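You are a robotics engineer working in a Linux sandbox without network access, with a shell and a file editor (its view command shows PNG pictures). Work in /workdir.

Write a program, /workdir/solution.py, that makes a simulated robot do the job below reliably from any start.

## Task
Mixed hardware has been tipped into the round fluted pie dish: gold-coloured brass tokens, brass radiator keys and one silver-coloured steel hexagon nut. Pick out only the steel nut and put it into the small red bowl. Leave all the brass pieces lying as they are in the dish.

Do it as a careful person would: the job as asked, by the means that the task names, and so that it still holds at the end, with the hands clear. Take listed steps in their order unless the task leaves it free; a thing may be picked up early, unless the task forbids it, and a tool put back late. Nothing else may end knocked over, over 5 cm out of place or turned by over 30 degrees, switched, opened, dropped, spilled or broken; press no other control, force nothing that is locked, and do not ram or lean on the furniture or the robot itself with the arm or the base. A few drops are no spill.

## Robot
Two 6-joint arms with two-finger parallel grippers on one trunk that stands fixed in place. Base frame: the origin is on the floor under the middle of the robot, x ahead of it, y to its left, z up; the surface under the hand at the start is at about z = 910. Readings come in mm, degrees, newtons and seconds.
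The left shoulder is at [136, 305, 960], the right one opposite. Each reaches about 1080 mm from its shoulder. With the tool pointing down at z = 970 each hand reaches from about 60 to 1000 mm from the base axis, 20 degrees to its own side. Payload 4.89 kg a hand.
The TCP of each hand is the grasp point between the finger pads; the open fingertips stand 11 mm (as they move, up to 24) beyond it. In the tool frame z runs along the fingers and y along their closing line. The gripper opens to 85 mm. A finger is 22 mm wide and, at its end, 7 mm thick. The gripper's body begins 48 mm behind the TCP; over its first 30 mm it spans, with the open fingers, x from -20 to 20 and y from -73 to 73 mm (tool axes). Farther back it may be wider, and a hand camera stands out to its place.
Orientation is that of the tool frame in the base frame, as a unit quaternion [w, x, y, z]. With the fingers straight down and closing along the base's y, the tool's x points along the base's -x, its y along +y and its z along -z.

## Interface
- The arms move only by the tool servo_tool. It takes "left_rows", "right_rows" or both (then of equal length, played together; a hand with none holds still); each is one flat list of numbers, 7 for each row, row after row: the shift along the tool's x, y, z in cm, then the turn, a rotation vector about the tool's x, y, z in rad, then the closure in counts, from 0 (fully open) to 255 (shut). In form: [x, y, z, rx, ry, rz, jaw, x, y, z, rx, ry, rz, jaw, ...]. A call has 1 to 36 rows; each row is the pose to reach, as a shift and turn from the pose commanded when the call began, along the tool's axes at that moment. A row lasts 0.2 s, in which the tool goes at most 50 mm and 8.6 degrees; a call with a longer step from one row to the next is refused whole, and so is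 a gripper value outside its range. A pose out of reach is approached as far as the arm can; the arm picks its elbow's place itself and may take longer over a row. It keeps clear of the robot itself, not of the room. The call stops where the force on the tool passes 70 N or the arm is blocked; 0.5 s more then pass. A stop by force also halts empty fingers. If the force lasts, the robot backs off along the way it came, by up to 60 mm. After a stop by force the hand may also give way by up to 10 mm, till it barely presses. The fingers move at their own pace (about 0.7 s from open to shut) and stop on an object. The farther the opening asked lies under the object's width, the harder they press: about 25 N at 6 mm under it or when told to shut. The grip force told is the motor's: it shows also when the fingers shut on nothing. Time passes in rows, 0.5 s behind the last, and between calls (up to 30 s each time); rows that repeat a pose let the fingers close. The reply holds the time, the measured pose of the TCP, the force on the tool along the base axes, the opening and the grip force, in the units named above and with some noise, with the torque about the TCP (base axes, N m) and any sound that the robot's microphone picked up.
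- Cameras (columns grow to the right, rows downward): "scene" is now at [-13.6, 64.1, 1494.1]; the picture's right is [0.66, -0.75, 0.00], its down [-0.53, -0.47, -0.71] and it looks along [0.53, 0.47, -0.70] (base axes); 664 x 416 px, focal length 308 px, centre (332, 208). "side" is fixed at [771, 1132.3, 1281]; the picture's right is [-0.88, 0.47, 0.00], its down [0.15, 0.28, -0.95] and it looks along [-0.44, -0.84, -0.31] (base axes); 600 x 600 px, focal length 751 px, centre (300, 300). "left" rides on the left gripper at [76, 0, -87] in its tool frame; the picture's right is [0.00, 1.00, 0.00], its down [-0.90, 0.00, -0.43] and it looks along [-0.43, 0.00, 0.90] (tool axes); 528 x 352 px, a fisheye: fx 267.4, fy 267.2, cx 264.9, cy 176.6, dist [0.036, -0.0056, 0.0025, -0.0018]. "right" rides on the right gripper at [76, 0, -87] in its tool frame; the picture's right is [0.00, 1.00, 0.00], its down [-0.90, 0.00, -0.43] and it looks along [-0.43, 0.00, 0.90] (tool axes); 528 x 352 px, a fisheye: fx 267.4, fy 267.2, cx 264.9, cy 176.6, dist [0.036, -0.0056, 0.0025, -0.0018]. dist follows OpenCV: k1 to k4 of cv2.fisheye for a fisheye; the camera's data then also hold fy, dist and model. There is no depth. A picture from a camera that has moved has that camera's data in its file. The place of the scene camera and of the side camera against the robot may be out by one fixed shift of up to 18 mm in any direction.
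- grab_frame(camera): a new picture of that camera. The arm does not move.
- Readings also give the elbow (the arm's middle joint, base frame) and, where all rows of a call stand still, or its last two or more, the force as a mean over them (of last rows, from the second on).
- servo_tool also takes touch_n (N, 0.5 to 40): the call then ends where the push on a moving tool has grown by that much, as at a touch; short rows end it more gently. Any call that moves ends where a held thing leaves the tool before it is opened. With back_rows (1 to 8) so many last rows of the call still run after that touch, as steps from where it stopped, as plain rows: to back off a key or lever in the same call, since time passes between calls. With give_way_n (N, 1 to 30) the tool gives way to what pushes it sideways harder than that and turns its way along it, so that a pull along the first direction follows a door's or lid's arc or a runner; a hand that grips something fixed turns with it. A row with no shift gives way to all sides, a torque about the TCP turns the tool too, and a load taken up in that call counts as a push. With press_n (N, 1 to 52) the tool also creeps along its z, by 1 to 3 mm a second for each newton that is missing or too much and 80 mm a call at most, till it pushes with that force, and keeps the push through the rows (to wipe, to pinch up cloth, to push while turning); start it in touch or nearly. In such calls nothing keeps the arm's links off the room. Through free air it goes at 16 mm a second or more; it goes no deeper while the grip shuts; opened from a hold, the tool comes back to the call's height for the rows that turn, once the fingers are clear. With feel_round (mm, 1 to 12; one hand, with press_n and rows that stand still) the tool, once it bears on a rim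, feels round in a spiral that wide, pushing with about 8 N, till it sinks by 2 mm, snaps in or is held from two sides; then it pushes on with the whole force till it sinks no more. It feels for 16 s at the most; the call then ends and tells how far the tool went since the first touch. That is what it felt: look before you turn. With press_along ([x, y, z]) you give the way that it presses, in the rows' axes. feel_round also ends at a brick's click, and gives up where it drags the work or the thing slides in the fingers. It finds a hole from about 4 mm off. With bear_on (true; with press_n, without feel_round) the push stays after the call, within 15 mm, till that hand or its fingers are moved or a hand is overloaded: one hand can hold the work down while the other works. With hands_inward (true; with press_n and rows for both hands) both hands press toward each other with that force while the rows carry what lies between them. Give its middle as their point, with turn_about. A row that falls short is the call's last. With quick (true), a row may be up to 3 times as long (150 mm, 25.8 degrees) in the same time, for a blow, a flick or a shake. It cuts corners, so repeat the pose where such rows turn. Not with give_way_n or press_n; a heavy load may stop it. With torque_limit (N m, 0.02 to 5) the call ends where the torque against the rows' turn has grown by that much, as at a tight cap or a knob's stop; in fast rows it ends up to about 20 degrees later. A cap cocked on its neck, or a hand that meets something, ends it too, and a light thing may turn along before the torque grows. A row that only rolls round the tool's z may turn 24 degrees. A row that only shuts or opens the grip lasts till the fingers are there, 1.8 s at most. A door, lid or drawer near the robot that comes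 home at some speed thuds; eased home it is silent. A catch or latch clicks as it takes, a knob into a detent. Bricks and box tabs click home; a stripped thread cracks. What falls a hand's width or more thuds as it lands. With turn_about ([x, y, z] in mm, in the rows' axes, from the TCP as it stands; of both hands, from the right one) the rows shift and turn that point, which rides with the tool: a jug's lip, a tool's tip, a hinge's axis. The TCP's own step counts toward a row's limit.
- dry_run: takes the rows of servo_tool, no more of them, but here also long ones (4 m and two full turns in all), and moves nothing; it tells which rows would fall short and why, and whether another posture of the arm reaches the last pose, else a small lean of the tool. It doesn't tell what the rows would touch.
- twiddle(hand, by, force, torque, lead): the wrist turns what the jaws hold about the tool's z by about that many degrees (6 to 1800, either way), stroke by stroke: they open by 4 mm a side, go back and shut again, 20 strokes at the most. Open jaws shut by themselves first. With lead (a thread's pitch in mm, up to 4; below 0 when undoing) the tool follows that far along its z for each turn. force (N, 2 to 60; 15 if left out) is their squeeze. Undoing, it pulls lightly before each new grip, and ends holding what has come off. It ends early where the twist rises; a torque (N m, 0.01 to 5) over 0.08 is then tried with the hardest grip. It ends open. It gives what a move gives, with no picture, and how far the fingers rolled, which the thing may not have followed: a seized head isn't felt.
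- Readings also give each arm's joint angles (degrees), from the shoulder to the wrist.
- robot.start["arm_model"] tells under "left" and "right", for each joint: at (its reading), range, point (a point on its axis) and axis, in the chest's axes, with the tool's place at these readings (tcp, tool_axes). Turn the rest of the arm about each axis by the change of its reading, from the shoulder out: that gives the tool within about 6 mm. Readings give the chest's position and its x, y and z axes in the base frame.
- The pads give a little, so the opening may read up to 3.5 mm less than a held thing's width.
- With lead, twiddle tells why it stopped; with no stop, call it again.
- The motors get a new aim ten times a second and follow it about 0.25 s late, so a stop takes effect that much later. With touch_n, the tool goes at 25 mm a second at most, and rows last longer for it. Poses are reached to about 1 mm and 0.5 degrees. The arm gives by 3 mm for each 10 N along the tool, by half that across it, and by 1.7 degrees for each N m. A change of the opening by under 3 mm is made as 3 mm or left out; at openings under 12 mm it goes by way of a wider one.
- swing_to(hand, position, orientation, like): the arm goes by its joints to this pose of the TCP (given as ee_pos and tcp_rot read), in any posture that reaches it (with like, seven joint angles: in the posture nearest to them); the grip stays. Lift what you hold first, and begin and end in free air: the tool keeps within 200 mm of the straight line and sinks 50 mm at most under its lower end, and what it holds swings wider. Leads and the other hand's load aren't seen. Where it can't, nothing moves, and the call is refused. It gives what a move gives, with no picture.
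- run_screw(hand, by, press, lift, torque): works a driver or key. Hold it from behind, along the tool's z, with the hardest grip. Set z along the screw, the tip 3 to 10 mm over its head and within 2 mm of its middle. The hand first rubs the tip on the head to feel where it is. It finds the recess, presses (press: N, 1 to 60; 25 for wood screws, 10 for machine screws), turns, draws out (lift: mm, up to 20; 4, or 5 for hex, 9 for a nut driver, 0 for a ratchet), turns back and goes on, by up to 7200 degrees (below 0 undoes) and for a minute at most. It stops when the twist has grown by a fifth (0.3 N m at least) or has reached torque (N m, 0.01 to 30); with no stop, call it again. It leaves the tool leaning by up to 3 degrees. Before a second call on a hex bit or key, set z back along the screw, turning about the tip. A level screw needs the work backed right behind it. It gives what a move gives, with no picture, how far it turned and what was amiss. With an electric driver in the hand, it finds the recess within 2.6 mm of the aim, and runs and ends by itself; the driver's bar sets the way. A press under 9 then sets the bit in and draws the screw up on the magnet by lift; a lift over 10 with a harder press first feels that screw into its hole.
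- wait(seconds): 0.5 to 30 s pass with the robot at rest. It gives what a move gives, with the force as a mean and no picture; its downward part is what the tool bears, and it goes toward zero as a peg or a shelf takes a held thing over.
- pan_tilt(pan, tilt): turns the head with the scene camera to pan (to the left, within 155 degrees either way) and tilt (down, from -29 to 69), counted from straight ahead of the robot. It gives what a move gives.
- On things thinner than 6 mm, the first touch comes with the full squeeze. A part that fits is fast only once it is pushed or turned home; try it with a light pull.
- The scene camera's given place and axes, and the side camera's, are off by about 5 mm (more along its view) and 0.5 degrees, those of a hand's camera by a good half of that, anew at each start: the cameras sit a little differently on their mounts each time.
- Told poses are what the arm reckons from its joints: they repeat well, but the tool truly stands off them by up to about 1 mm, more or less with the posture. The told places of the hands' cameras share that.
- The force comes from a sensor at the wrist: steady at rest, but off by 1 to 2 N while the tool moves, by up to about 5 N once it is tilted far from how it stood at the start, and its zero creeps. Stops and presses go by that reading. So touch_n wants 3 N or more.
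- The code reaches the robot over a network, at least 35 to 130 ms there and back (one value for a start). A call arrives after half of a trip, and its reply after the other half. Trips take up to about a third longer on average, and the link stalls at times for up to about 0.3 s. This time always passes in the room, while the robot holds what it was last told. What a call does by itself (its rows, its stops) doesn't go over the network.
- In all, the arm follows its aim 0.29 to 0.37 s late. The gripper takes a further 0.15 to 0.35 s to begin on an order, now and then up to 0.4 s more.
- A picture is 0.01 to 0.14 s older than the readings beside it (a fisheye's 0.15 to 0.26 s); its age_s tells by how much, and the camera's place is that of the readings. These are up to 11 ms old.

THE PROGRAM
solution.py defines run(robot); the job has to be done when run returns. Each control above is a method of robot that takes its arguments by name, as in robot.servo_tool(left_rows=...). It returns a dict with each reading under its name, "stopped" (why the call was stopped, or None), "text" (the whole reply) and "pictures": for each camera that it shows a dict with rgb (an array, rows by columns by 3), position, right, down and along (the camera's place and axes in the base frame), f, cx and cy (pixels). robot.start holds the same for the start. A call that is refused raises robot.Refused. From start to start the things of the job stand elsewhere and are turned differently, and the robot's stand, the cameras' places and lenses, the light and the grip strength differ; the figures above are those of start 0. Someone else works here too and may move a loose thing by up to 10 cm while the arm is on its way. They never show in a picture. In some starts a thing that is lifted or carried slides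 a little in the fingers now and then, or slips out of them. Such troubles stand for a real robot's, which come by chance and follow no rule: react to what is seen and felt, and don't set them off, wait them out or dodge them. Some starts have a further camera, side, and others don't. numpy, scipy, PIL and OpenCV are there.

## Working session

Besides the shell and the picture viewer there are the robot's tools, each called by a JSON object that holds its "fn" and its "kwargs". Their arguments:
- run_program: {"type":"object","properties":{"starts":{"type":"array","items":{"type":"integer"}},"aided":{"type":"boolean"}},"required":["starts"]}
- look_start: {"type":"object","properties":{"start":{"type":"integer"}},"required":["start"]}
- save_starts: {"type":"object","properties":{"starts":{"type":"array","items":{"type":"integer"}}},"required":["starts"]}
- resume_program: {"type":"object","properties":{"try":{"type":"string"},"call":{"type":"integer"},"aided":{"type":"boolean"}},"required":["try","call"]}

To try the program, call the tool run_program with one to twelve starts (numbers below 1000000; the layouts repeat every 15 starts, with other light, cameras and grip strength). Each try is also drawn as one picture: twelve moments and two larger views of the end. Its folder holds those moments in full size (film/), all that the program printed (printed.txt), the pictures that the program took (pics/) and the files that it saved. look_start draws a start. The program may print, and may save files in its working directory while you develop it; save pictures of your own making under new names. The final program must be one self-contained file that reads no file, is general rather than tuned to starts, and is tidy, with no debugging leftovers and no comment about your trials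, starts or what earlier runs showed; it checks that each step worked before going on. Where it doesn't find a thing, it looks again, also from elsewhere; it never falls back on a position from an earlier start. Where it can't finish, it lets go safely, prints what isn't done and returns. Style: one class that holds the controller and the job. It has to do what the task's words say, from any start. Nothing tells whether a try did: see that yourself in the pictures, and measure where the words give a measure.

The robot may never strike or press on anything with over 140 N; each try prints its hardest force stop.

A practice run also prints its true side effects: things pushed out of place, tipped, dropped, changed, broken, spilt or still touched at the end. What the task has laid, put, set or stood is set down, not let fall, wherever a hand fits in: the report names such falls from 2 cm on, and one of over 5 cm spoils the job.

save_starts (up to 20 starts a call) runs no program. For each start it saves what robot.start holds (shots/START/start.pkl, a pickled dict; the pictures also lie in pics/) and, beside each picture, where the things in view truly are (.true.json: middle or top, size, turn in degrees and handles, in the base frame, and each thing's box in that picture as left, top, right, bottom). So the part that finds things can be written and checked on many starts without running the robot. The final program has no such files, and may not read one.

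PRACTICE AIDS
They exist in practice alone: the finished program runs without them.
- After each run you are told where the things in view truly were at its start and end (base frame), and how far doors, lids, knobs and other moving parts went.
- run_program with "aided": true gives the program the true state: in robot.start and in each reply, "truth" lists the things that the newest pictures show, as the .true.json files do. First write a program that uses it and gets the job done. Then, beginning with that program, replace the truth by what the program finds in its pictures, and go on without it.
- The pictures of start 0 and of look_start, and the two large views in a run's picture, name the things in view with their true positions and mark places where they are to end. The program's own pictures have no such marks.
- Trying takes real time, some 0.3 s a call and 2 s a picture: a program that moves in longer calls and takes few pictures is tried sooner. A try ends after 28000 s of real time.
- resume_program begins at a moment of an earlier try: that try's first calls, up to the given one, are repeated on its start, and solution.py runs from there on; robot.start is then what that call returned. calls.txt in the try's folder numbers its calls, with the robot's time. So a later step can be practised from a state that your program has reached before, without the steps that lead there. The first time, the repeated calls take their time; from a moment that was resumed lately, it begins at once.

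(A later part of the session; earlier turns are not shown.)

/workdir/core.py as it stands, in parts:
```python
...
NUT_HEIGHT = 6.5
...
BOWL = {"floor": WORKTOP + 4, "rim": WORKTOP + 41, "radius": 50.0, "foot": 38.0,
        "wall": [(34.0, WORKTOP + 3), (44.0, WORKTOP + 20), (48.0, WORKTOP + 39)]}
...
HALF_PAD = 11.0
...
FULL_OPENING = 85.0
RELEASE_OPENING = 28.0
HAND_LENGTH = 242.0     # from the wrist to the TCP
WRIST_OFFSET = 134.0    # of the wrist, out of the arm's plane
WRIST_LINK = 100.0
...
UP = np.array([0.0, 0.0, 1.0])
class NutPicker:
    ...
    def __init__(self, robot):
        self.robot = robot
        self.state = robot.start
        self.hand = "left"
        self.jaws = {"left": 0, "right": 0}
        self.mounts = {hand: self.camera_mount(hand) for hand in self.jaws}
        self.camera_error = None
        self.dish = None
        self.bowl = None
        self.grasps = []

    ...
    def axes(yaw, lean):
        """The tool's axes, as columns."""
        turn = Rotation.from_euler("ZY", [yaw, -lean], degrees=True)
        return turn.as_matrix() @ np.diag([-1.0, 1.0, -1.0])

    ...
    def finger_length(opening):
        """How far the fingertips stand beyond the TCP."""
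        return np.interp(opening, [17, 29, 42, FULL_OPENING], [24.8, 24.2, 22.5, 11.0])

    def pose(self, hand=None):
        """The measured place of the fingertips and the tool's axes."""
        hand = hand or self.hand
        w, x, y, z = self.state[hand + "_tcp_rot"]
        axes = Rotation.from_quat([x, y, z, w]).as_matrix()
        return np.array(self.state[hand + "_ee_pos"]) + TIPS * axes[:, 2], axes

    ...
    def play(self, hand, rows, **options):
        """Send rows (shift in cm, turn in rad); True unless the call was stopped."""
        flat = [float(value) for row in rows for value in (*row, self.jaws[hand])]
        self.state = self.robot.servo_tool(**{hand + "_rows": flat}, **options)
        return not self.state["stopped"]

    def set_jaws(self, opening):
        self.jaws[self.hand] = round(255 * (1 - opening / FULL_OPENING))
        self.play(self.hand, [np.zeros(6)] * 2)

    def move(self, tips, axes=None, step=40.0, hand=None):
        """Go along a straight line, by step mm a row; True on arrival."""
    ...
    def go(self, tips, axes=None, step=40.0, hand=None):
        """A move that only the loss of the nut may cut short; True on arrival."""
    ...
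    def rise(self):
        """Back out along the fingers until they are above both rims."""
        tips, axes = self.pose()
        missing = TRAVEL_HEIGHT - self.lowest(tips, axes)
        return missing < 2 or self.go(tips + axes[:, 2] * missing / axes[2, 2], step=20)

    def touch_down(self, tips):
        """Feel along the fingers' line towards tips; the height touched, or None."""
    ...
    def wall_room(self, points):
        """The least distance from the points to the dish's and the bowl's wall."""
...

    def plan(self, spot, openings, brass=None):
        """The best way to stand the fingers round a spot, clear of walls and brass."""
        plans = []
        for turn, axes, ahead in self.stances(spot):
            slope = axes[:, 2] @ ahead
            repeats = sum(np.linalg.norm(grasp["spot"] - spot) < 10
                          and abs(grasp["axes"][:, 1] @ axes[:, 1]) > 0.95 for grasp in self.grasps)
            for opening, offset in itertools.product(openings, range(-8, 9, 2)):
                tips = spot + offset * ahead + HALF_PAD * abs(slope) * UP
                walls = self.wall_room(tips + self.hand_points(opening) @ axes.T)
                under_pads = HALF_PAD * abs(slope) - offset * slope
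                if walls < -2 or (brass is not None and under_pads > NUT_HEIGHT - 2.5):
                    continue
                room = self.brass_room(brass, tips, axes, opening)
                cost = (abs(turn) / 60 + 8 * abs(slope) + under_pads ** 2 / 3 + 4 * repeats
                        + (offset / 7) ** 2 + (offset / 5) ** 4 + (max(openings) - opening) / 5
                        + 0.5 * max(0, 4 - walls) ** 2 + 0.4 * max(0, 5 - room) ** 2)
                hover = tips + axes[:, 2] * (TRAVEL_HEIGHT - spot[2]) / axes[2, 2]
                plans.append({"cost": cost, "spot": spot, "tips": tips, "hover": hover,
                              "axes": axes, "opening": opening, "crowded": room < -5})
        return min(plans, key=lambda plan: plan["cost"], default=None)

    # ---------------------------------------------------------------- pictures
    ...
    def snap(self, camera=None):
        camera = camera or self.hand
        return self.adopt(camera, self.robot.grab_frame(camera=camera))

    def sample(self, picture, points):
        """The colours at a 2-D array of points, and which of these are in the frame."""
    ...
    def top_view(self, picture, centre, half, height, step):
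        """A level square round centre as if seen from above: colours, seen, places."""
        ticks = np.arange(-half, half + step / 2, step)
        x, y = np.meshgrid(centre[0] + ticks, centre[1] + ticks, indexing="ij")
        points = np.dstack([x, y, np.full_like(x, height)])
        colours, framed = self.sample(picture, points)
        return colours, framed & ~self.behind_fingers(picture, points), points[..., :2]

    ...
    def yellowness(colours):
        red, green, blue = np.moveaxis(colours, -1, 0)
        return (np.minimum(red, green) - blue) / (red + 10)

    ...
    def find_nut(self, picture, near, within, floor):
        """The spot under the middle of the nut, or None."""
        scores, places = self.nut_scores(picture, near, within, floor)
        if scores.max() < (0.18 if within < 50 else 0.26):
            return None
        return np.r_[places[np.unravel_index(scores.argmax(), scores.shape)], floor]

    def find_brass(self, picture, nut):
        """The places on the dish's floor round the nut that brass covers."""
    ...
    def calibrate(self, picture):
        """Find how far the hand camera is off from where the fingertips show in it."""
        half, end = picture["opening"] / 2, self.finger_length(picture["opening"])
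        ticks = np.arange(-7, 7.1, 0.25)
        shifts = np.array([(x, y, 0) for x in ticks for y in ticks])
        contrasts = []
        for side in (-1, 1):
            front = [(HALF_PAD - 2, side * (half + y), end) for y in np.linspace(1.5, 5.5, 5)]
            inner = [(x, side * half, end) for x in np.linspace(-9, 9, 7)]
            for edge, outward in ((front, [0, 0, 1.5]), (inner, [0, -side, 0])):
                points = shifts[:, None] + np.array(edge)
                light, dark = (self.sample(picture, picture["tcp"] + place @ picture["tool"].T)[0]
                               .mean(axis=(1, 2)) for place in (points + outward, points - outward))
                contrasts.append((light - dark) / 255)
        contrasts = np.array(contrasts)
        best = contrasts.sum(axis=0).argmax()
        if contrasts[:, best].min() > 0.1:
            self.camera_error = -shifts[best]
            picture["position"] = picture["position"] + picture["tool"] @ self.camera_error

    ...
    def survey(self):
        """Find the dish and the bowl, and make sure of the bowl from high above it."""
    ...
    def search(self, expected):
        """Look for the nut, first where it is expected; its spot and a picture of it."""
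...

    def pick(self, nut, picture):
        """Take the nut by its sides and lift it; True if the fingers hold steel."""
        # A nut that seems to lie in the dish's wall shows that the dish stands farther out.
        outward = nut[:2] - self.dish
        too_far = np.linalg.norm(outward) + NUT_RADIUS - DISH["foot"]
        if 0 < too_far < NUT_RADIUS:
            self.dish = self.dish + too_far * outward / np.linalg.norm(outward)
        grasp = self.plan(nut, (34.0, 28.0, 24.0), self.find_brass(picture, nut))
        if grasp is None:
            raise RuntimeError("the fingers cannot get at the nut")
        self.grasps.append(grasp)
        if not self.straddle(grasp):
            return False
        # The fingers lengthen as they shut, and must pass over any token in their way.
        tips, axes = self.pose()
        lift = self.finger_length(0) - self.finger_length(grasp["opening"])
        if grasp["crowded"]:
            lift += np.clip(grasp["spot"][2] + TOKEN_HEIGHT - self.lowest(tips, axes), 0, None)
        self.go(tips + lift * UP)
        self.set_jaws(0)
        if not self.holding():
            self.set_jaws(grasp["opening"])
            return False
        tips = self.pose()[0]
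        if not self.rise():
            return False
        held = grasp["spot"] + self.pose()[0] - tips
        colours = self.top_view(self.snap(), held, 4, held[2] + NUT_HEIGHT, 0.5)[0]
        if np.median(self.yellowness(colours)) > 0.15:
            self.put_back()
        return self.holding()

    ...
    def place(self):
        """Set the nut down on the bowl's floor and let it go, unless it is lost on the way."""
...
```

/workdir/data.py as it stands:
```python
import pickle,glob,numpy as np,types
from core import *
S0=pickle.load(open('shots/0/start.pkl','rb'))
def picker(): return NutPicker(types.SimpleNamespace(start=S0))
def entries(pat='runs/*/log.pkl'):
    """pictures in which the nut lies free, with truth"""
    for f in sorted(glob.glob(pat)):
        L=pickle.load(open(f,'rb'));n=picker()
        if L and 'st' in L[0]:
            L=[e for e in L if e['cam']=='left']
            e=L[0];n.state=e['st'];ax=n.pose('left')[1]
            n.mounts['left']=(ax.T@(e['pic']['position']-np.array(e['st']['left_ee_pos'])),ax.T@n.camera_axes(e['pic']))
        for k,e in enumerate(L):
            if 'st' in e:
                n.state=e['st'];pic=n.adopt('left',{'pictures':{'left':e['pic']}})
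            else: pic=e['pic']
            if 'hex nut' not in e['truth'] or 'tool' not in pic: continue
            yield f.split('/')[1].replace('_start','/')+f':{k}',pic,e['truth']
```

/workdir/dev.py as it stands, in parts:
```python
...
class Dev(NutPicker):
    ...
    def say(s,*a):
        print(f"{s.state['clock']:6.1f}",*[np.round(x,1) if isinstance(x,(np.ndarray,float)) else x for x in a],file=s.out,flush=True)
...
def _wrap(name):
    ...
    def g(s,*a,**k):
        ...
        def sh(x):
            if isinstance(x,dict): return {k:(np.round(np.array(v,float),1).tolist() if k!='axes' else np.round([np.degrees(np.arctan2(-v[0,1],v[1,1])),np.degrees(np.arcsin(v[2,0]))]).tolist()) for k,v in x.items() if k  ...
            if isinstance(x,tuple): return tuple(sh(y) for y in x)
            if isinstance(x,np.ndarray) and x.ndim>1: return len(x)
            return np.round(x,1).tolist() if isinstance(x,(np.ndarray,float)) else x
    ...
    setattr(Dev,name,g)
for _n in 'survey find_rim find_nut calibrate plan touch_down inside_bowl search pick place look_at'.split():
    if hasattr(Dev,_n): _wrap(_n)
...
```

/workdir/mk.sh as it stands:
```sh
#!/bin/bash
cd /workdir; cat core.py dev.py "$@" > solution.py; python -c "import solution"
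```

View /workdir/view_a.png

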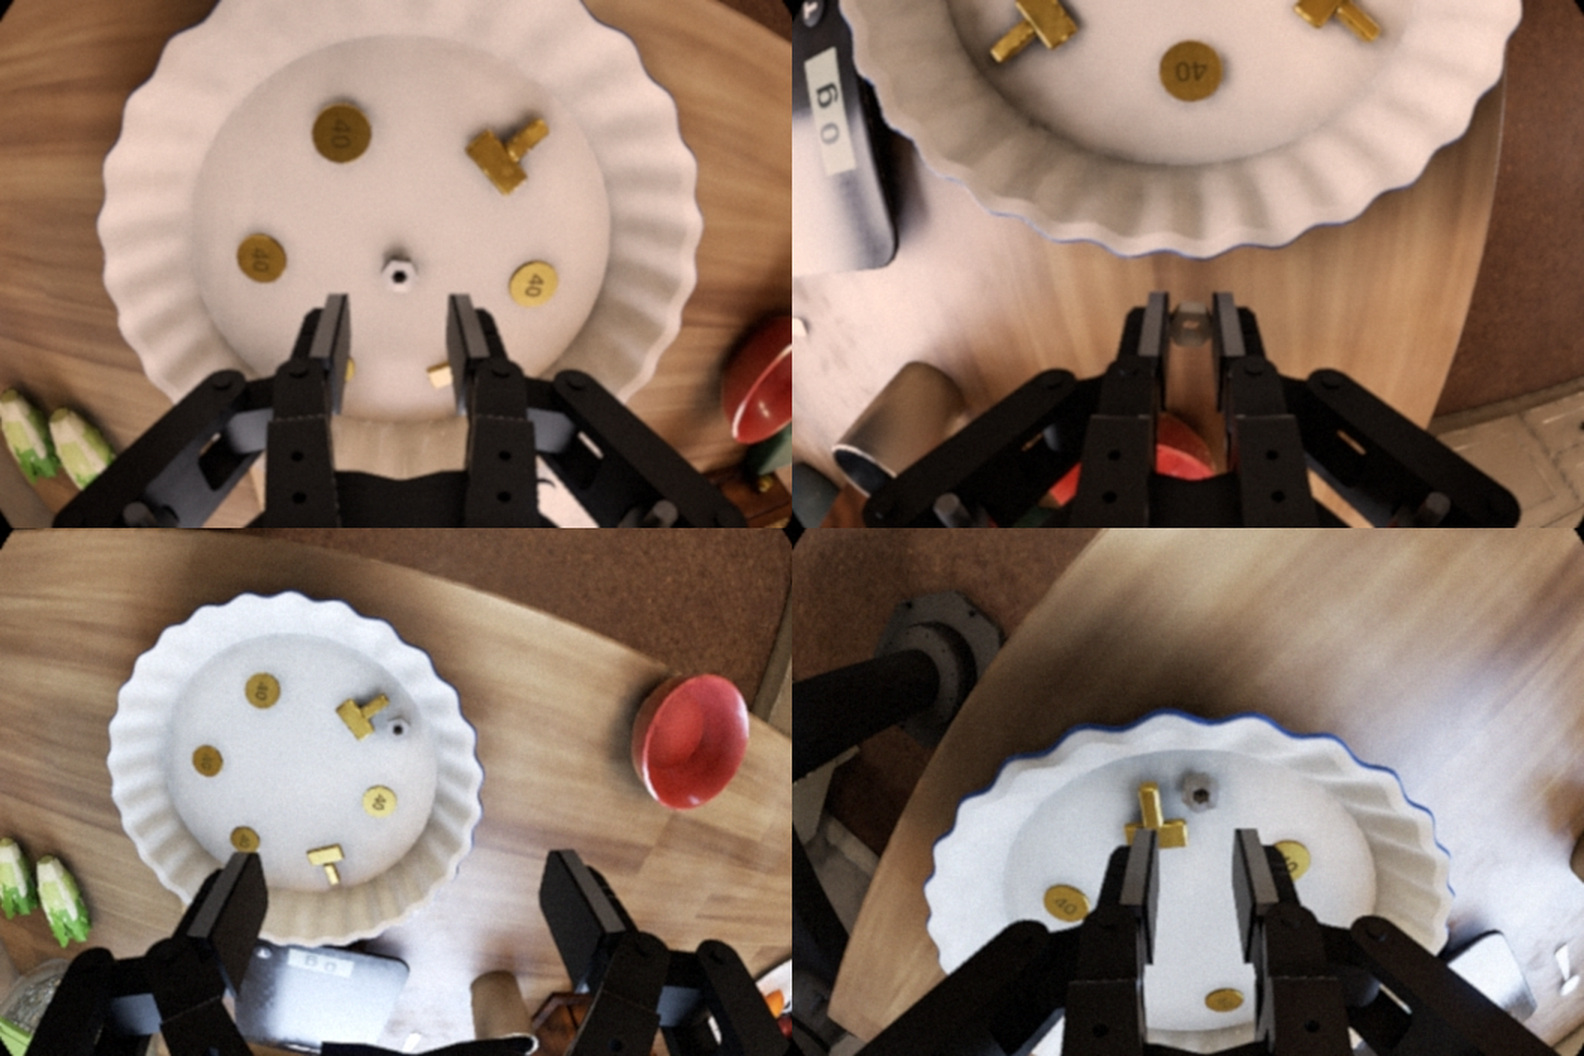

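```bash
cd /workdir && cat > t21.py <<'E'
import pickle,glob,numpy as np,cv2,itertools
from data import *
n=picker()
def cal3(picture,R=9,A=14,st=0.4,sa=2.0):
        self=n
        half, end = picture["opening"] / 2, self.finger_length(picture["opening"])
        ticks = np.arange(-R, R+.1, st)
        sight=picture['tool'].T@(picture['tcp']-picture['position'])+[0,0,end]; sight/=np.linalg.norm(sight)
        up=np.cross([0,1,0],sight)
        g=np.array(list(itertools.product(ticks,ticks,np.arange(-A,A+.1,sa))))
        shifts=g@np.array([[0,1,0],up,sight])
        contrasts = []
        for side in (-1, 1):
            front = [(HALF_PAD - 2, side * (half + y), end) for y in np.linspace(1.5, 5.5, 5)]
            inner = [(x, side * half, end) for x in np.linspace(-9, 9, 7)]
            for edge, outward in ((front, [0, 0, 1.5]), (inner, [0, -side, 0])):
                points = shifts[:, None] + np.array(edge)
                light, dark = (self.sample(picture, picture["tcp"] + place @ picture["tool"].T)[0]
                               .mean(axis=(1, 2)) for place in (points + outward, points - outward))
                contrasts.append((light - dark) / 255)
        contrasts = np.array(contrasts)
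        best = contrasts.sum(axis=0).argmax()
        return -shifts[best],g[best],contrasts[:,best]
if __name__=='__main__':
  seen=set();E=[]
  for name,pic,T in entries():
    if not 20<pic['opening']<40: continue
    tips=pic['tcp']+24*pic['tool'][:,2]
    c=np.array(T['hex nut']['centre'])
    if not 955<tips[2]<975 or c[2]>922 or np.linalg.norm(tips[:2]-c[:2])>14: continue
    key=name.split(':')[0]
    if key in seen: continue
    seen.add(key)
    p=dict(pic);p['position']=p['tcp']+p['tool']@n.mounts['left'][0]
    r=[]
    r.append(n.find_nut(p,c,14,917.)[:2]-c[:2])
    n.camera_error=None;q=dict(p);n.calibrate(q);r.append(n.find_nut(q,c,14,917.)[:2]-c[:2])
    e,g,con=cal3(p);q=dict(p);q['position']=p['position']+p['tool']@e;r.append(n.find_nut(q,c,14,917.)[:2]-c[:2])
    r=np.array(r)@p['tool'][:2,:2];E.append(r)
    print(key,np.round(r,1).tolist(),g.round(1),con.round(2))
  E=np.array(E);print(E.mean(0),E.std(0),np.abs(E).max(0))
E
python t21.py
```

```text
003/100 [[2.5, -2.5], [0.8, -0.6], [0.8, -0.6]] [-1.8  1.  -2. ] [0.48 0.54 0.5  0.56]
003/101 [[1.5, -1.0], [1.5, -1.0], [2.1, -1.3]] [ 0.6 -1.4 -6. ] [0.35 0.42 0.36 0.48]
003/102 [[1.9, -1.6], [1.2, -0.9], [1.2, -0.9]] [-0.6  0.6  0. ] [0.31 0.37 0.38 0.44]
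003/103 [[2.3, -2.2], [0.9, -0.4], [0.9, -0.4]] [-1.8  1.  -2. ] [0.39 0.45 0.38 0.42]
003/104 [[0.3, 0.9], [0.5, -0.2], [0.9, -0.3]] [ 1.  -0.2  2. ] [0.39 0.49 0.42 0.5 ]
003/105 [[2.0, 1.5], [0.6, 0.3], [0.3, -0.6]] [1.  1.4 4. ] [0.36 0.45 0.39 0.52]
003/106 [[1.5, -0.6], [0.7, 0.1], [0.7, 0.1]] [-1.   0.6  0. ] [0.52 0.55 0.57 0.61]
003/107 [[0.5, -2.6], [1.1, -1.7], [1.1, -1.7]] [-0.6 -0.2  2. ] [0.54 0.44 0.47 0.51]
003/108 [[2.9, 0.2], [1.1, 0.2], [1.5, 0.5]] [-0.2  1.8  2. ] [0.49 0.42 0.41 0.51]
003/109 [[-3.6, -1.5], [0.7, 0.2], [0.4, -0.2]] [-1.4 -3.4  0. ] [0.5  0.58 0.5  0.52]
003/110 [[-1.1, 2.2], [0.7, 0.9], [0.6, 0.4]] [ 1.8 -1.   4. ] [0.34 0.41 0.41 0.42]
003/111 [[3.9, 1.1], [2.3, 0.9], [1.8, 0.8]] [ 0.2  1.  -6. ] [0.5  0.45 0.44 0.49]
006/107 [[0.7, -1.4], [1.1, -1.0], [1.4, -0.7]] [-0.6 -0.2  2. ] [0.49 0.46 0.43 0.5 ]
007/200 [[0.1, -0.7], [0.3, 0.4], [0.6, 0.8]] [-1.  -0.2  2. ] [0.3  0.38 0.34 0.47]
007/201 [[-1.1, 0.2], [0.6, 0.8], [0.6, 0.8]] [-0.6 -1.4  2. ] [0.45 0.48 0.49 0.53]
007/202 [[-1.2, 0.9], [0.7, 0.1], [1.1, -0.2]] [ 1. -1.  6.] [0.36 0.42 0.42 0.45]
007/203 [[1.5, -1.0], [0.5, -1.0], [0.5, -0.5]] [-0.2  0.6  0. ] [0.37 0.41 0.39 0.46]
007/204 [[-0.8, 2.8], [1.4, 0.1], [1.4, 0.1]] [ 3.  -1.8  2. ] [0.44 0.41 0.51 0.46]
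007/205 [[1.2, -1.7], [1.4, 0.1], [1.4, 0.1]] [-2.2  0.2  2. ] [0.51 0.51 0.53 0.54]
007/206 [[1.1, -1.0], [-0.0, 0.7], [-0.0, 0.7]] [-1.8  1.   0. ] [0.33 0.34 0.33 0.43]
007/207 [[-3.0, 1.1], [1.4, 0.1], [1.4, 0.1]] [ 1.  -3.8  2. ] [0.31 0.35 0.38 0.37]
007/208 [[1.6, -2.0], [1.0, 0.5], [1.0, 0.5]] [-2.2  0.6  0. ] [0.29 0.35 0.31 0.43]
007/209 [[1.6, -1.2], [0.6, -1.7], [1.0, -2.0]] [0.6 1.  2. ] [0.45 0.44 0.46 0.49]
007/210 [[1.6, 3.3], [2.1, -0.2], [1.6, -0.3]] [ 2.6 -0.2 -2. ] [0.5  0.51 0.51 0.55]
007/211 [[-1.2, -5.4], [1.3, -2.4], [1.7, -2.7]] [-2.6 -2.2  2. ] [0.49 0.34 0.45 0.54]
008/220 [[-0.1, 0.7], [1.8, -0.9], [0.8, -0.6]] [ 1.4 -1.8 -6. ] [0.41 0.53 0.49 0.64]
008/221 [[0.5, -3.9], [0.0, -1.4], [0.0, -1.4]] [-2.2  0.6  2. ] [0.35 0.38 0.32 0.46]
008/222 [[2.7, 1.7], [1.1, -0.2], [1.1, -0.2]] [ 1.8  1.  -4. ] [0.4  0.43 0.41 0.53]
008/223 [[-0.6, 5.6], [2.4, 0.6], [1.3, 0.9]] [ 5.  -2.2 -4. ] [0.45 0.47 0.48 0.46]
010/220 [[0.3, 1.1], [2.2, -1.2], [1.5, -0.6]] [ 1.4 -1.8 -6. ] [0.38 0.43 0.44 0.55]
010/221 [[0.5, -3.2], [0.4, -1.0], [0.4, -1.0]] [-2.2  0.6  2. ] [0.37 0.36 0.32 0.47]
010/222 [[2.7, 1.7], [1.1, -0.2], [0.7, 0.1]] [ 1.8  1.  -4. ] [0.41 0.45 0.41 0.53]
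010/224 [[-2.7, -1.2], [-0.6, -0.8], [-0.6, -0.8]] [-0.6 -1.4  4. ] [0.49 0.48 0.45 0.51]
011/229 [[1.4, -0.7], [0.0, 0.0], [0.0, 0.0]] [-0.6  1.  -2. ] [0.4  0.43 0.4  0.49]
011/235 [[0.5, -1.7], [0.8, -0.6], [0.8, -0.6]] [-1.  -0.2 -2. ] [0.38 0.42 0.39 0.47]
011/240 [[-1.5, -1.5], [0.0, 0.0], [0.5, -0.5]] [-1.4 -1.   6. ] [0.53 0.47 0.49 0.54]
012/250 [[2.2, 2.7], [0.6, 0.8], [0.9, 1.2]] [1.8 1.4 0. ] [0.48 0.57 0.55 0.61]
012/251 [[-2.1, 0.6], [0.7, 0.7], [0.3, 0.4]] [ 0.2 -2.2  0. ] [0.48 0.46 0.46 0.55]
012/252 [[1.2, -0.9], [1.8, -0.2], [1.5, -0.6]] [-0.6 -0.6 -2. ] [0.3  0.35 0.35 0.47]
012/253 [[5.3, 0.2], [5.3, 0.2], [1.1, -0.2]] [0.6 4.6 6. ] [0.35 0.39 0.36 0.42]
012/254 [[2.6, 1.9], [1.2, -0.9], [0.8, -0.6]] [ 2.6  0.6 -6. ] [0.44 0.49 0.49 0.58]
012/255 [[-1.0, 0.0], [1.5, -1.0], [1.5, -1.0]] [ 1.  -1.8  2. ] [0.48 0.5  0.47 0.55]
[[ 0.67967881 -0.21086347]
 [ 1.07028431 -0.28590813]
 [ 0.9273736  -0.32226462]] [[1.84342422 2.0556987 ]
 [0.92957727 0.78157485]
 [0.55105037 0.78692107]] [[5.31193785 5.62269896]
 [5.31193785 2.36065813]
 [2.14967359 2.67832924]]
```

```bash
cd /workdir && cat > t22.py <<'E'
import pickle,glob,numpy as np,cv2,itertools
from data import *
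n=picker()
seen=set();tiles=[]
B={}
for name,pic,T in entries():
    tips=pic['tcp']+24*pic['tool'][:,2]
    c=np.array(T['hex nut']['centre'])
    key=name.split(':')[0]
    if 11<pic['opening']<20 and c[2]>950 and np.linalg.norm(tips-c)<14:
        onbowl=np.linalg.norm(c[:2]-np.array(T['dip bowl']['centre'][:2]))<60
        if onbowl: continue
        col=n.top_view(pic,c,4,c[2]+3.2,0.5)[0]
        print(name,'held',np.median(n.yellowness(col)).round(2),np.median(col,axis=(0,1)).round())
    if pic['opening']>20 and 950<tips[2]<1080:
        for nm in ('dryer token','radiator key'):
            if nm in T:
                b=np.array(T[nm]['centre']);col,s,_=n.top_view(pic,b,4,b[2]+2,0.5)
                if s.all(): B.setdefault(nm,[]).append(np.median(n.yellowness(col)))
for k,v in B.items(): print(k,len(v),np.percentile(v,[0,1,5,10,25,50,75,100]).round(2))
E
python t22.py | sort -k3 -n | tail -32
```

```text
012/255:4 held -0.0 [243. 244. 244.]
010/220:15 held 0.01 [107.  96.  96.]
010/224:14 held 0.01 [109. 108. 110.]
011/240:10 held 0.02 [ 98. 100.  96.]
012/251:12 held 0.04 [87. 83. 79.]
012/253:4 held 0.05 [217. 190. 179.]
012/253:8 held 0.05 [229. 202. 190.]
011/229:10 held 0.06 [74. 61. 54.]
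012/251:16 held 0.06 [96. 95. 91.]
012/251:8 held 0.06 [115. 111. 101.]
012/253:12 held 0.06 [208. 185. 172.]
011/229:8 held 0.08 [63. 56. 50.]
012/253:16 held 0.08 [136. 114. 102.]
012/250:20 held 0.09 [81. 72. 65.]
012/250:8 held 0.09 [81. 77. 69.]
011/229:7 held 0.1 [68. 60. 53.]
011/229:9 held 0.1 [66. 59. 52.]
010/221:27 held 0.11 [82. 73. 63.]
012/255:13 held 0.11 [171. 149. 128.]
010/224:31 held 0.12 [111.  83.  73.]
012/250:16 held 0.12 [92. 84. 72.]
010/221:23 held 0.13 [93. 83. 70.]
012/252:8 held 0.13 [59. 50. 41.]
012/255:22 held 0.13 [132. 113.  96.]
012/251:20 held 0.14 [61. 51. 41.]
010/221:10 held 0.15 [96. 82. 65.]
010/222:16 held 0.15 [92. 82. 71.]
012/253:20 held 0.19 [117.  76.  53.]
012/253:24 held 0.19 [113.  74.  52.]
012/253:28 held 0.19 [106.  69.  48.]
dryer token 188 [0.12 0.19 0.32 0.34 0.38 0.4  0.42 0.46]
radiator key 214 [0.07 0.1  0.13 0.21 0.29 0.37 0.4  0.46]
```

```bash
cd /workdir && cp core.py core_v12.py && python - <<'E'
s=open('core.py').read()
old=s[s.index('        ticks = np.arange(-7, 7.1, 0.25)'):s.index('        contrasts = []')]
new='''        sight = (picture["tcp"] - picture["position"]) @ picture["tool"] + [0, 0, end]
        sight /= np.linalg.norm(sight)
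        across, along = np.arange(-10, 10.1, 0.5), np.arange(-16, 16.1, 2)
        shifts = (np.array(list(itertools.product(across, across, along)))
                  @ [[0, 1, 0], np.cross([0, 1, 0], sight), sight])
'''
s=s.replace(old,new)
s=s.replace('np.median(self.yellowness(colours)) > 0.15','np.median(self.yellowness(colours)) > 0.28')
open('core.py','w').write(s)
E
cat > t23.py <<'E'
import pickle,glob,numpy as np,time
from data import *
n=picker();seen=set();E=[]
for name,pic,T in entries():
    if not 20<pic['opening']<40: continue
    tips=pic['tcp']+24*pic['tool'][:,2];c=np.array(T['hex nut']['centre'])
    if not 955<tips[2]<975 or c[2]>922 or np.linalg.norm(tips[:2]-c[:2])>14: continue
    key=name.split(':')[0]
    if key in seen: continue
    seen.add(key)
    p=dict(pic);p['position']=p['tcp']+p['tool']@n.mounts['left'][0]
    n.camera_error=None;t=time.time();n.calibrate(p);t=time.time()-t
    assert n.camera_error is not None,key
    E.append((n.find_nut(p,c,14,917.)[:2]-c[:2])@p['tool'][:2,:2])
E=np.array(E);print(len(E),E.mean(0),E.std(0),np.abs(E).max(0),t)
E
python t23.py
cat > t24.py <<'E'
import pickle,glob,numpy as np
for f in sorted(glob.glob('runs/*/log.pkl')):
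    L=pickle.load(open(f,'rb'));P=[]
    for e in L:
        T=e['truth']
        if 'hex nut' not in T or 'pie dish' not in T: continue
        c=np.array(T['hex nut']['centre'])
        if c[2]>930: break
        P.append((c-np.array(T['pie dish']['centre']))[:2])
        yaw=[v for k,v in T['pie dish'].items() if 'turn' in k or 'yaw' in k]
    if P and np.linalg.norm(P[-1]-P[0])>8:
        a=np.radians(-yaw[0]);R=np.array([[np.cos(a),-np.sin(a)],[np.sin(a),np.cos(a)]]);q=R@P[-1]
        brass=np.array([(-62,41),(-60,-30),(0,65),(0,-65),(63,40),(60,-30)])
        print(f,q.round(),np.linalg.norm(q).round(),np.linalg.norm(brass-q,axis=1).round())
E
python t24.py
```

```text
42 [ 0.89625852 -0.29101033] [0.55973169 0.83511362] [2.31248355 2.74680944] 0.1447446346282959
runs/003_start103/log.pkl [ 30. -56.] 64.0 [134.  94. 125.  32. 101.  39.]
runs/003_start107/log.pkl [-45. -62.] 77.0 [105.  35. 135.  45. 149. 110.]
runs/007_start203/log.pkl [  6. -30.] 30.0 [98. 66. 95. 36. 90. 54.]
runs/007_start208/log.pkl [ 22. -35.] 41.0 [113.  82. 102.  37.  85.  38.]
runs/007_start210/log.pkl [-28. -11.] 30.0 [ 62.  37.  81.  61. 104.  90.]
runs/008_start220/log.pkl [-27.  92.] 96.0 [ 62. 126.  38. 159. 104. 150.]
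runs/008_start221/log.pkl [93. 18.] 95.0 [157. 161. 104. 125.  37.  59.]
runs/008_start222/log.pkl [15. 95.] 97.0 [ 94. 146.  34. 161.  73. 133.]
runs/008_start223/log.pkl [ 81. 229.] 243.0 [236. 295. 183. 305. 190. 260.]
runs/010_start221/log.pkl [-4. 30.] 31.0 [59. 83. 35. 95. 67. 88.]
runs/010_start224/log.pkl [ 11. -29.] 31.0 [101.  71.  95.  38.  87.  49.]
runs/011_start240/log.pkl [-13. -27.] 30.0 [ 84.  47.  93.  40. 101.  73.]
```

```bash
cd /workdir && python - <<'E'
s=open('core.py').read()
s=s.replace('''                              "axes": axes, "opening": opening, "crowded": room < -5})
        return min(plans, key=lambda plan: plan["cost"], default=None)
''','''                              "axes": axes, "opening": opening, "room": room})
        return min(plans, key=lambda plan: plan["cost"], default=None)

    def way_out(self, nut, brass):
        """The level direction that leads the nut best away from the brass and the walls."""
        def room(place):
            walls = self.wall_room(place + np.outer([0, 20, 40], UP))
            return max(np.linalg.norm(brass - place[:2], axis=1).min(initial=walls), 1.0)

        angles = np.radians(np.arange(0, 360, 10))
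        return max(np.c_[np.cos(angles), np.sin(angles), np.zeros(len(angles))],
                   key=lambda way: np.prod([room(nut + far * way) for far in (5, 10, 17, SLIDE)]))
''')
s=s.replace('''RELEASE_OPENING = 28.0
''','''RELEASE_OPENING = 28.0
SLIDE = 25.0            # how far a hemmed-in nut is drawn out
''')
s=s.replace('''    def pick(self, nut, picture):
''','''    def slide_clear(self, nut, brass):
        """Draw a hemmed-in nut to a freer spot under the shut fingertips."""
        way = self.way_out(nut, brass)
        plan = self.plan(nut + 3 * way + NUT_HEIGHT * UP, (0.0,), brass)
        if plan is None or plan["room"] < 1:
            raise RuntimeError("the fingers cannot get at the nut")
        self.set_jaws(0)
        self.go(plan["hover"], plan["axes"])
        seen = self.find_nut(self.snap(), nut, 14, nut[2])
        top = None if seen is None else self.touch_down(plan["tips"] + seen - nut)
        if top and top < plan["spot"][2] + 2:
            slide = np.r_[SLIDE * way @ plan["axes"] / 10, 0, 0, 0]
            self.play(self.hand, np.outer(np.arange(1, 11) / 10, slide), press_n=4)
        self.misses = []

    def pick(self, nut, picture):
''')
s=s.replace('''        grasp = self.plan(nut, (34.0, 28.0, 24.0), self.find_brass(picture, nut))
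        if grasp is None:
            raise RuntimeError("the fingers cannot get at the nut")
        self.grasps.append(grasp)
''','''        brass = self.find_brass(picture, nut)
        grasp = self.plan(nut, (34.0, 28.0, 24.0), brass)
        if grasp is None or len(self.tried_at(nut)) > 1:
            self.slide_clear(nut, brass)
            return False
        self.grasps.append(grasp)
''')
s=s.replace('self.misses = []','self.grasps = []')
s=s.replace('''        if grasp["crowded"]:''','''        if grasp["room"] < -5:''')
s=s.replace('''            repeats = sum(np.linalg.norm(grasp["spot"] - spot) < 10
                          and abs(grasp["axes"][:, 1] @ axes[:, 1]) > 0.95 for grasp in self.grasps)
''','''            repeats = sum(abs(old["axes"][:, 1] @ axes[:, 1]) > 0.95 for old in self.tried_at(spot))
''')
s=s.replace('''    def plan(self, spot, openings, brass=None):
''','''    def tried_at(self, spot):
        """The grasps that were already tried about there."""
        return [grasp for grasp in self.grasps if np.linalg.norm(grasp["spot"] - spot) < 10]

    def plan(self, spot, openings, brass=None):
''')
open('core.py','w').write(s)
d=open('dev.py').read()
d=d.replace("'crowded'","'room'").replace('pick place look_at','pick place look_at way_out slide_clear')
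open('dev.py','w').write(d)
E
cat > hem.py <<'E'


class Hem(Dev):
    """practice: set the nut down hemmed in, by a key or under a rim"""
    left=3
    def over_bowl(s):
        if not hasattr(s,'rng'): s.rng=np.random.default_rng(int(s.robot.start['pictures']['left']['rgb'].sum()))
        if s.left==0: return super().over_bowl()
        s.left-=1
        D=s.T['pie dish'];c=np.array(D['centre'][:2]);a=np.radians([v for k,v in D.items() if 'turn' in k or 'yaw' in k][0])
        R=np.array([[np.cos(a),-np.sin(a)],[np.sin(a),np.cos(a)]])
        if s.left:
            key=np.array([(-62,41),(63,40)][s.left-1],float);u=key/np.linalg.norm(key);v=np.array([-u[1],u[0]])*s.rng.choice([-1,1])
            p=c+R@(key+u*s.rng.uniform(8,14)+v*s.rng.uniform(16,21));z=963
        else:
            u=s.bowl-c;L=np.linalg.norm(u);u/=L;p=c+u*s.rng.choice([136,L-60]);z=963
        pl=s.plan(np.r_[s.bowl,BOWL['floor']],(28.,))
        s.move(np.r_[p,z],pl['axes'] if s.left==0 else None,step=25)
        if s.left: s.touch_down(np.r_[p,926])
        s.set_jaws(22);s.rise();s.set_jaws(0);s.say('DROPPED at',p)
        return None
    def do_job(s):
        s.survey();expected=s.dish
        for _ in range(18):
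            nut,picture=s.search(expected)
            if np.linalg.norm(nut[:2]-s.bowl)<BOWL['foot']: return
            if s.pick(nut,picture): s.place()
            expected=s.pose()[0]
        raise RuntimeError('tries used up')
def run(robot):
    Hem(robot).run()
E
./mk.sh hem.py; cat dl.sh
```

```text
#!/bin/bash
for d in runs/$1*; do echo "== $d"; python - $d <<'P'
import re,sys
t=open(sys.argv[1]+'/log.txt').read().split('\n');out='';nut='';op=''
for l in t:
    m=re.search(r'true nut (\[.*?\]) (\d+)',l)
    if m: nut=m.group(1).replace('.0','')+' t'+m.group(2)
    m=re.search(r'open ([\d.]+)',l)
    if m: op=m.group(1)
    if 'DROPPED' in l: print(out); out='DROP '
    if ' look_at ' in l: out+='L'
    m=re.search(r" plan \((\[.*?\]), \(34.*-> (.*)",l)
    if m: out+=f"\n   nut {nut} est {m.group(1)} "+re.sub(r"[{}']|cost': |tips|axes|opening|crowded|: ",'',m.group(2))
    m=re.search(r'touch_down.*-> (\S+)',l)
    if m: out+=' T'+m.group(1)
    if 'inside_bowl' in l: out+=' in'+l.split('->')[1].strip()
    m=re.search(r' pick .*-> (\S+)',l)
    if m: out+=f' {m.group(1)} w{op} '
print(out,'END',nut)
P
done
```

{"fn": "run_program", "kwargs": {"starts": [253,254,255,256], "aided": true}}

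```text
start 253: the program ran to its end; ended at 215 s after 139 calls; force stops 0; side effects: none; picture: runs/013_start253/film.png
truly, at the start (base frame, mm): hex nut middle [679.0, -85.0, 920.0], turned -45.0 degrees; dip bowl middle [913.0, 77.0, 930.0], turned -50.0 degrees; dryer token middle [633.0, -131.0, 918.0], turned -45.0 degrees; dryer token middle [615.0, -64.0, 918.0], turned -45.0 degrees; pie dish middle [679.0, -85.0, 932.0], turned -45.0 degrees; dryer token middle [700.0, -148.0, 918.0], turned -45.0 degrees; radiator key middle [664.0, -12.0, 921.0], turned 95.0 degrees; lettuce heart middle [649.0, -387.0, 933.0], turned -37.0 degrees; lettuce heart middle [596.0, -440.0, 933.0], turned -51.0 degrees; dryer token middle [725.0, -39.0, 918.0], turned -45.0 degrees; radiator key middle [752.0, -101.0, 921.0], turned -15.0 degrees
truly, at the end (base frame, mm): hex nut middle [781.0, -19.0, 913.0], turned 127.0 degrees; dip bowl middle [913.0, 77.0, 930.0], turned -50.0 degrees; worktop sponge middle [1075.0, 99.0, 925.0]; bean measure middle [979.0, -53.0, 950.0], turned -45.0 degrees; coffee mill crank middle [1083.0, -49.0, 1106.0], turned to -0.0 degrees (shut 0.0, open 360.0); coffee mill drawer middle [1116.0, 15.0, 941.0], slid to 0.0 (shut 0.0, open 85.0); hand coffee mill middle [1131.0, 0.0, 992.0], turned -135.0 degrees; dryer token middle [725.0, -39.0, 918.0], turned -45.0 degrees; glass middle [1188.0, 156.0, 955.0], turned -45.0 degrees; radiator key middle [664.0, -12.0, 921.0], turned 95.0 degrees; radiator key middle [752.0, -101.0, 921.0], turned -15.0 degrees; pie dish middle [679.0, -85.0, 932.0], turned -45.0 degrees; baking chest top drawer middle [1052.0, 219.0, 755.0], slid to 0.0 (shut 0.0, open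 400.0); dryer token middle [615.0, -63.0, 918.0], turned -45.0 degrees; dryer token middle [700.0, -148.0, 918.0], turned -45.0 degrees; kitchen scale tare button middle [798.0, -211.0, 929.0], slid to -0.0 (shut 0.0, open 2.0)
truly, parts that move: coffee mill crank turns from 0 (shut) to 360 (open) degrees: -0 at the start, -0 to -0 on the way, -0 at the end; coffee mill drawer slides from 0 (shut) to 85 (open) mm: 0 at the start, 0 to 0 on the way, 0 at the end; kitchen scale tare button slides from 0 (shut) to 2 (open) mm: -0 at the start, -0 to -0 on the way, -0 at the end; bowl cupboard drawer slides from 0 (shut) to 400 (open) mm: 0 at the start, 0 to 0 on the way, 0 at the end; baking chest top drawer slides from 0 (shut) to 400 (open) mm: 0 at the start, 0 to 0 on the way, 0 at the end
Not done: the nut is not known to be in the red bowl, as the nut is nowhere to be seen.
t 215.1 pics 42 picks 12

start 254: the program ran to its end; ended at 245 s after 138 calls; force stops 0; side effects: none; picture: runs/013_start254/film.png
truly, at the start (base frame, mm): hex nut middle [714.0, -49.0, 920.0], turned -45.0 degrees; dip bowl middle [826.0, 223.0, 930.0], turned -44.0 degrees; dryer token middle [651.0, -28.0, 918.0], turned -45.0 degrees; dryer token middle [668.0, -95.0, 918.0], turned -45.0 degrees; radiator key middle [699.0, 24.0, 921.0], turned 95.0 degrees; pie dish middle [714.0, -49.0, 932.0], turned -45.0 degrees; dryer token middle [760.0, -4.0, 918.0], turned -45.0 degrees
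truly, at the end (base frame, mm): hex nut middle [796.0, 170.0, 913.0], turned -26.0 degrees; dip bowl middle [826.0, 223.0, 930.0], turned -44.0 degrees; radiator key middle [700.0, 27.0, 921.0], turned 93.0 degrees; dryer token middle [760.0, -1.0, 918.0], turned -46.0 degrees; pie dish middle [714.0, -47.0, 932.0], turned -46.0 degrees; radiator key middle [785.0, -67.0, 921.0], turned -20.0 degrees; dryer token middle [650.0, -25.0, 918.0], turned -46.0 degrees; dryer token middle [734.0, -110.0, 918.0], turned -46.0 degrees; bean measure middle [1015.0, -18.0, 950.0], turned -45.0 degrees; dryer token middle [667.0, -92.0, 918.0], turned -46.0 degrees; worktop sponge middle [1110.0, 134.0, 925.0]; coffee mill drawer middle [1151.0, 51.0, 941.0], slid to 0.0 (shut 0.0, open 85.0); coffee mill crank middle [1118.0, -13.0, 1106.0], turned to -0.0 degrees (shut 0.0, open 360.0); baking chest top drawer middle [1088.0, 254.0, 755.0], slid to 0.0 (shut 0.0, open 400.0); kitchen scale middle [933.0, -198.0, 919.0], turned -135.0 degrees; hand coffee mill middle [1167.0, 35.0, 992.0], turned -135.0 degrees
truly, parts that move: coffee mill crank turns from 0 (shut) to 360 (open) degrees: -0 at the start, -0 to -0 on the way, -0 at the end; kitchen scale tare button slides from 0 (shut) to 2 (open) mm: -0 at the start, -0 to -0 on the way, -0 at the end; bowl cupboard drawer slides from 0 (shut) to 400 (open) mm: 0 at the start, 0 to 0 on the way, 0 at the end; coffee mill drawer slides from 0 (shut) to 85 (open) mm: 0 at the start, 0 to 0 on the way, 0 at the end; baking chest top drawer slides from 0 (shut) to 400 (open) mm: 0 at the start, 0 to 0 on the way, 0 at the end
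Not done: the nut is not known to be in the red bowl, as tries used up.
t 245.2 pics 43 picks 18

start 255: the program ran to its end; ended at 233 s after 150 calls; force stops 0; side effects: none; picture: runs/013_start255/film.png
truly, at the start (base frame, mm): hex nut middle [490.0, 420.0, 920.0], turned 0.0 degrees; dip bowl middle [464.0, 685.0, 930.0], turned -143.0 degrees; radiator key middle [428.0, 461.0, 921.0], turned 140.0 degrees; dryer token middle [430.0, 390.0, 918.0], turned 0.0 degrees; pie dish middle [490.0, 420.0, 932.0], turned 0.0 degrees; dryer token middle [490.0, 485.0, 918.0], turned 0.0 degrees; dryer token middle [490.0, 355.0, 918.0], turned 0.0 degrees; radiator key middle [553.0, 460.0, 921.0], turned 30.0 degrees; dryer token middle [550.0, 390.0, 918.0], turned 0.0 degrees; fridge door middle [528.0, -344.0, 1262.0], turned to 0.0 degrees (shut 0.0, open 112.0); lettuce heart middle [682.0, 110.0, 933.0], turned -6.0 degrees; kitchen scale tare button middle [664.0, 415.0, 929.0], slid to -0.0 (shut 0.0, open 2.0); lettuce heart middle [682.0, 185.0, 933.0], turned 8.0 degrees
truly, at the end (base frame, mm): hex nut middle [472.0, 689.0, 918.0], turned 143.0 degrees; dip bowl middle [464.0, 685.0, 930.0], turned -143.0 degrees; bean measure middle [680.0, 655.0, 950.0], turned 0.0 degrees; dryer token middle [490.0, 485.0, 918.0], turned 0.0 degrees; worktop sponge middle [640.0, 830.0, 925.0]; radiator key middle [428.0, 461.0, 921.0], turned 140.0 degrees; coffee mill crank middle [750.0, 731.0, 1106.0], turned to -0.0 degrees (shut 0.0, open 360.0); radiator key middle [553.0, 460.0, 921.0], turned 30.0 degrees; pie dish middle [490.0, 420.0, 932.0], turned 0.0 degrees; coffee mill drawer middle [728.0, 800.0, 941.0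], slid to 0.0 (shut 0.0, open 85.0); hand coffee mill middle [750.0, 800.0, 992.0], turned -90.0 degrees; dryer token middle [430.0, 390.0, 918.0], turned 0.0 degrees; dryer token middle [550.0, 390.0, 918.0], turned 0.0 degrees; kitchen scale tare button middle [664.0, 415.0, 929.0], slid to -0.0 (shut 0.0, open 2.0); glass middle [680.0, 950.0, 955.0], turned 0.0 degrees; dryer token middle [490.0, 355.0, 918.0], turned 0.0 degrees
truly, parts that move: fridge door turns from 0 (shut) to 112 (open) degrees: 0 at the start, 0 to 0 on the way, 0 at the end; kitchen scale tare button slides from 0 (shut) to 2 (open) mm: -0 at the start, -0 to -0 on the way, -0 at the end; coffee mill crank turns from 0 (shut) to 360 (open) degrees: -0 at the start, -0 to -0 on the way, -0 at the end; coffee mill drawer slides from 0 (shut) to 85 (open) mm: 0 at the start, 0 to 0 on the way, 0 at the end; bowl cupboard drawer slides from 0 (shut) to 400 (open) mm: 0 at the start, 0 to 0 on the way, 0 at the end; baking chest top drawer slides from 0 (shut) to 400 (open) mm: 0 at the start, 0 to 0 on the way, 0 at the end
Done: the nut lies in the red bowl.
t 232.6 pics 44 picks 16

start 256: the program ran to its end; ended at 136 s after 85 calls; force stops 0; side effects: none; picture: runs/013_start256/film.png
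truly, at the start (base frame, mm): hex nut middle [679.0, -85.0, 920.0], turned -45.0 degrees; dip bowl middle [837.0, 37.0, 930.0], turned 138.0 degrees; dryer token middle [633.0, -131.0, 918.0], turned -45.0 degrees; dryer token middle [615.0, -64.0, 918.0], turned -45.0 degrees; pie dish middle [679.0, -85.0, 932.0], turned -45.0 degrees; dryer token middle [700.0, -148.0, 918.0], turned -45.0 degrees; radiator key middle [664.0, -12.0, 921.0], turned 95.0 degrees; lettuce heart middle [649.0, -387.0, 933.0], turned -37.0 degrees; lettuce heart middle [596.0, -440.0, 933.0], turned -51.0 degrees; dryer token middle [725.0, -39.0, 918.0], turned -45.0 degrees; radiator key middle [752.0, -101.0, 921.0], turned -15.0 degrees
truly, at the end (base frame, mm): hex nut middle [781.0, -21.0, 913.0], turned -17.0 degrees; dip bowl middle [837.0, 37.0, 930.0], turned 138.0 degrees; dryer token middle [724.0, -37.0, 918.0], turned -45.0 degrees; radiator key middle [749.0, -102.0, 921.0], turned -22.0 degrees; radiator key middle [663.0, -10.0, 921.0], turned 95.0 degrees; pie dish middle [678.0, -83.0, 932.0], turned -45.0 degrees; dryer token middle [699.0, -146.0, 918.0], turned -45.0 degrees; bean measure middle [979.0, -53.0, 950.0], turned -45.0 degrees; dryer token middle [615.0, -61.0, 918.0], turned -45.0 degrees; dryer token middle [632.0, -129.0, 918.0], turned -45.0 degrees; kitchen scale tare button middle [798.0, -211.0, 929.0], slid to -0.0 (shut 0.0, open 2.0); coffee mill crank middle [1083.0, -49.0, 1106.0], turned to -0.0 degrees (shut 0.0, open 360.0); kitchen scale middle [898.0, -233.0, 919.0], turned -135.0 degrees; worktop sponge middle [1075.0, 99.0, 925.0]; coffee mill drawer middle [1116.0, 15.0, 941.0], slid to 0.0 (shut 0.0, open 85.0); hand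 coffee mill middle [1131.0, 0.0, 992.0], turned -135.0 degrees
truly, parts that move: coffee mill crank turns from 0 (shut) to 360 (open) degrees: -0 at the start, -0 to -0 on the way, -0 at the end; kitchen scale tare button slides from 0 (shut) to 2 (open) mm: -0 at the start, -0 to -0 on the way, -0 at the end; coffee mill drawer slides from 0 (shut) to 85 (open) mm: 0 at the start, 0 to 0 on the way, 0 at the end; bowl cupboard drawer slides from 0 (shut) to 400 (open) mm: 0 at the start, 0 to 0 on the way, 0 at the end
Not done: the nut is not known to be in the red bowl, as the fingers cannot get at the nut.
t 135.6 pics 26 picks 7
```

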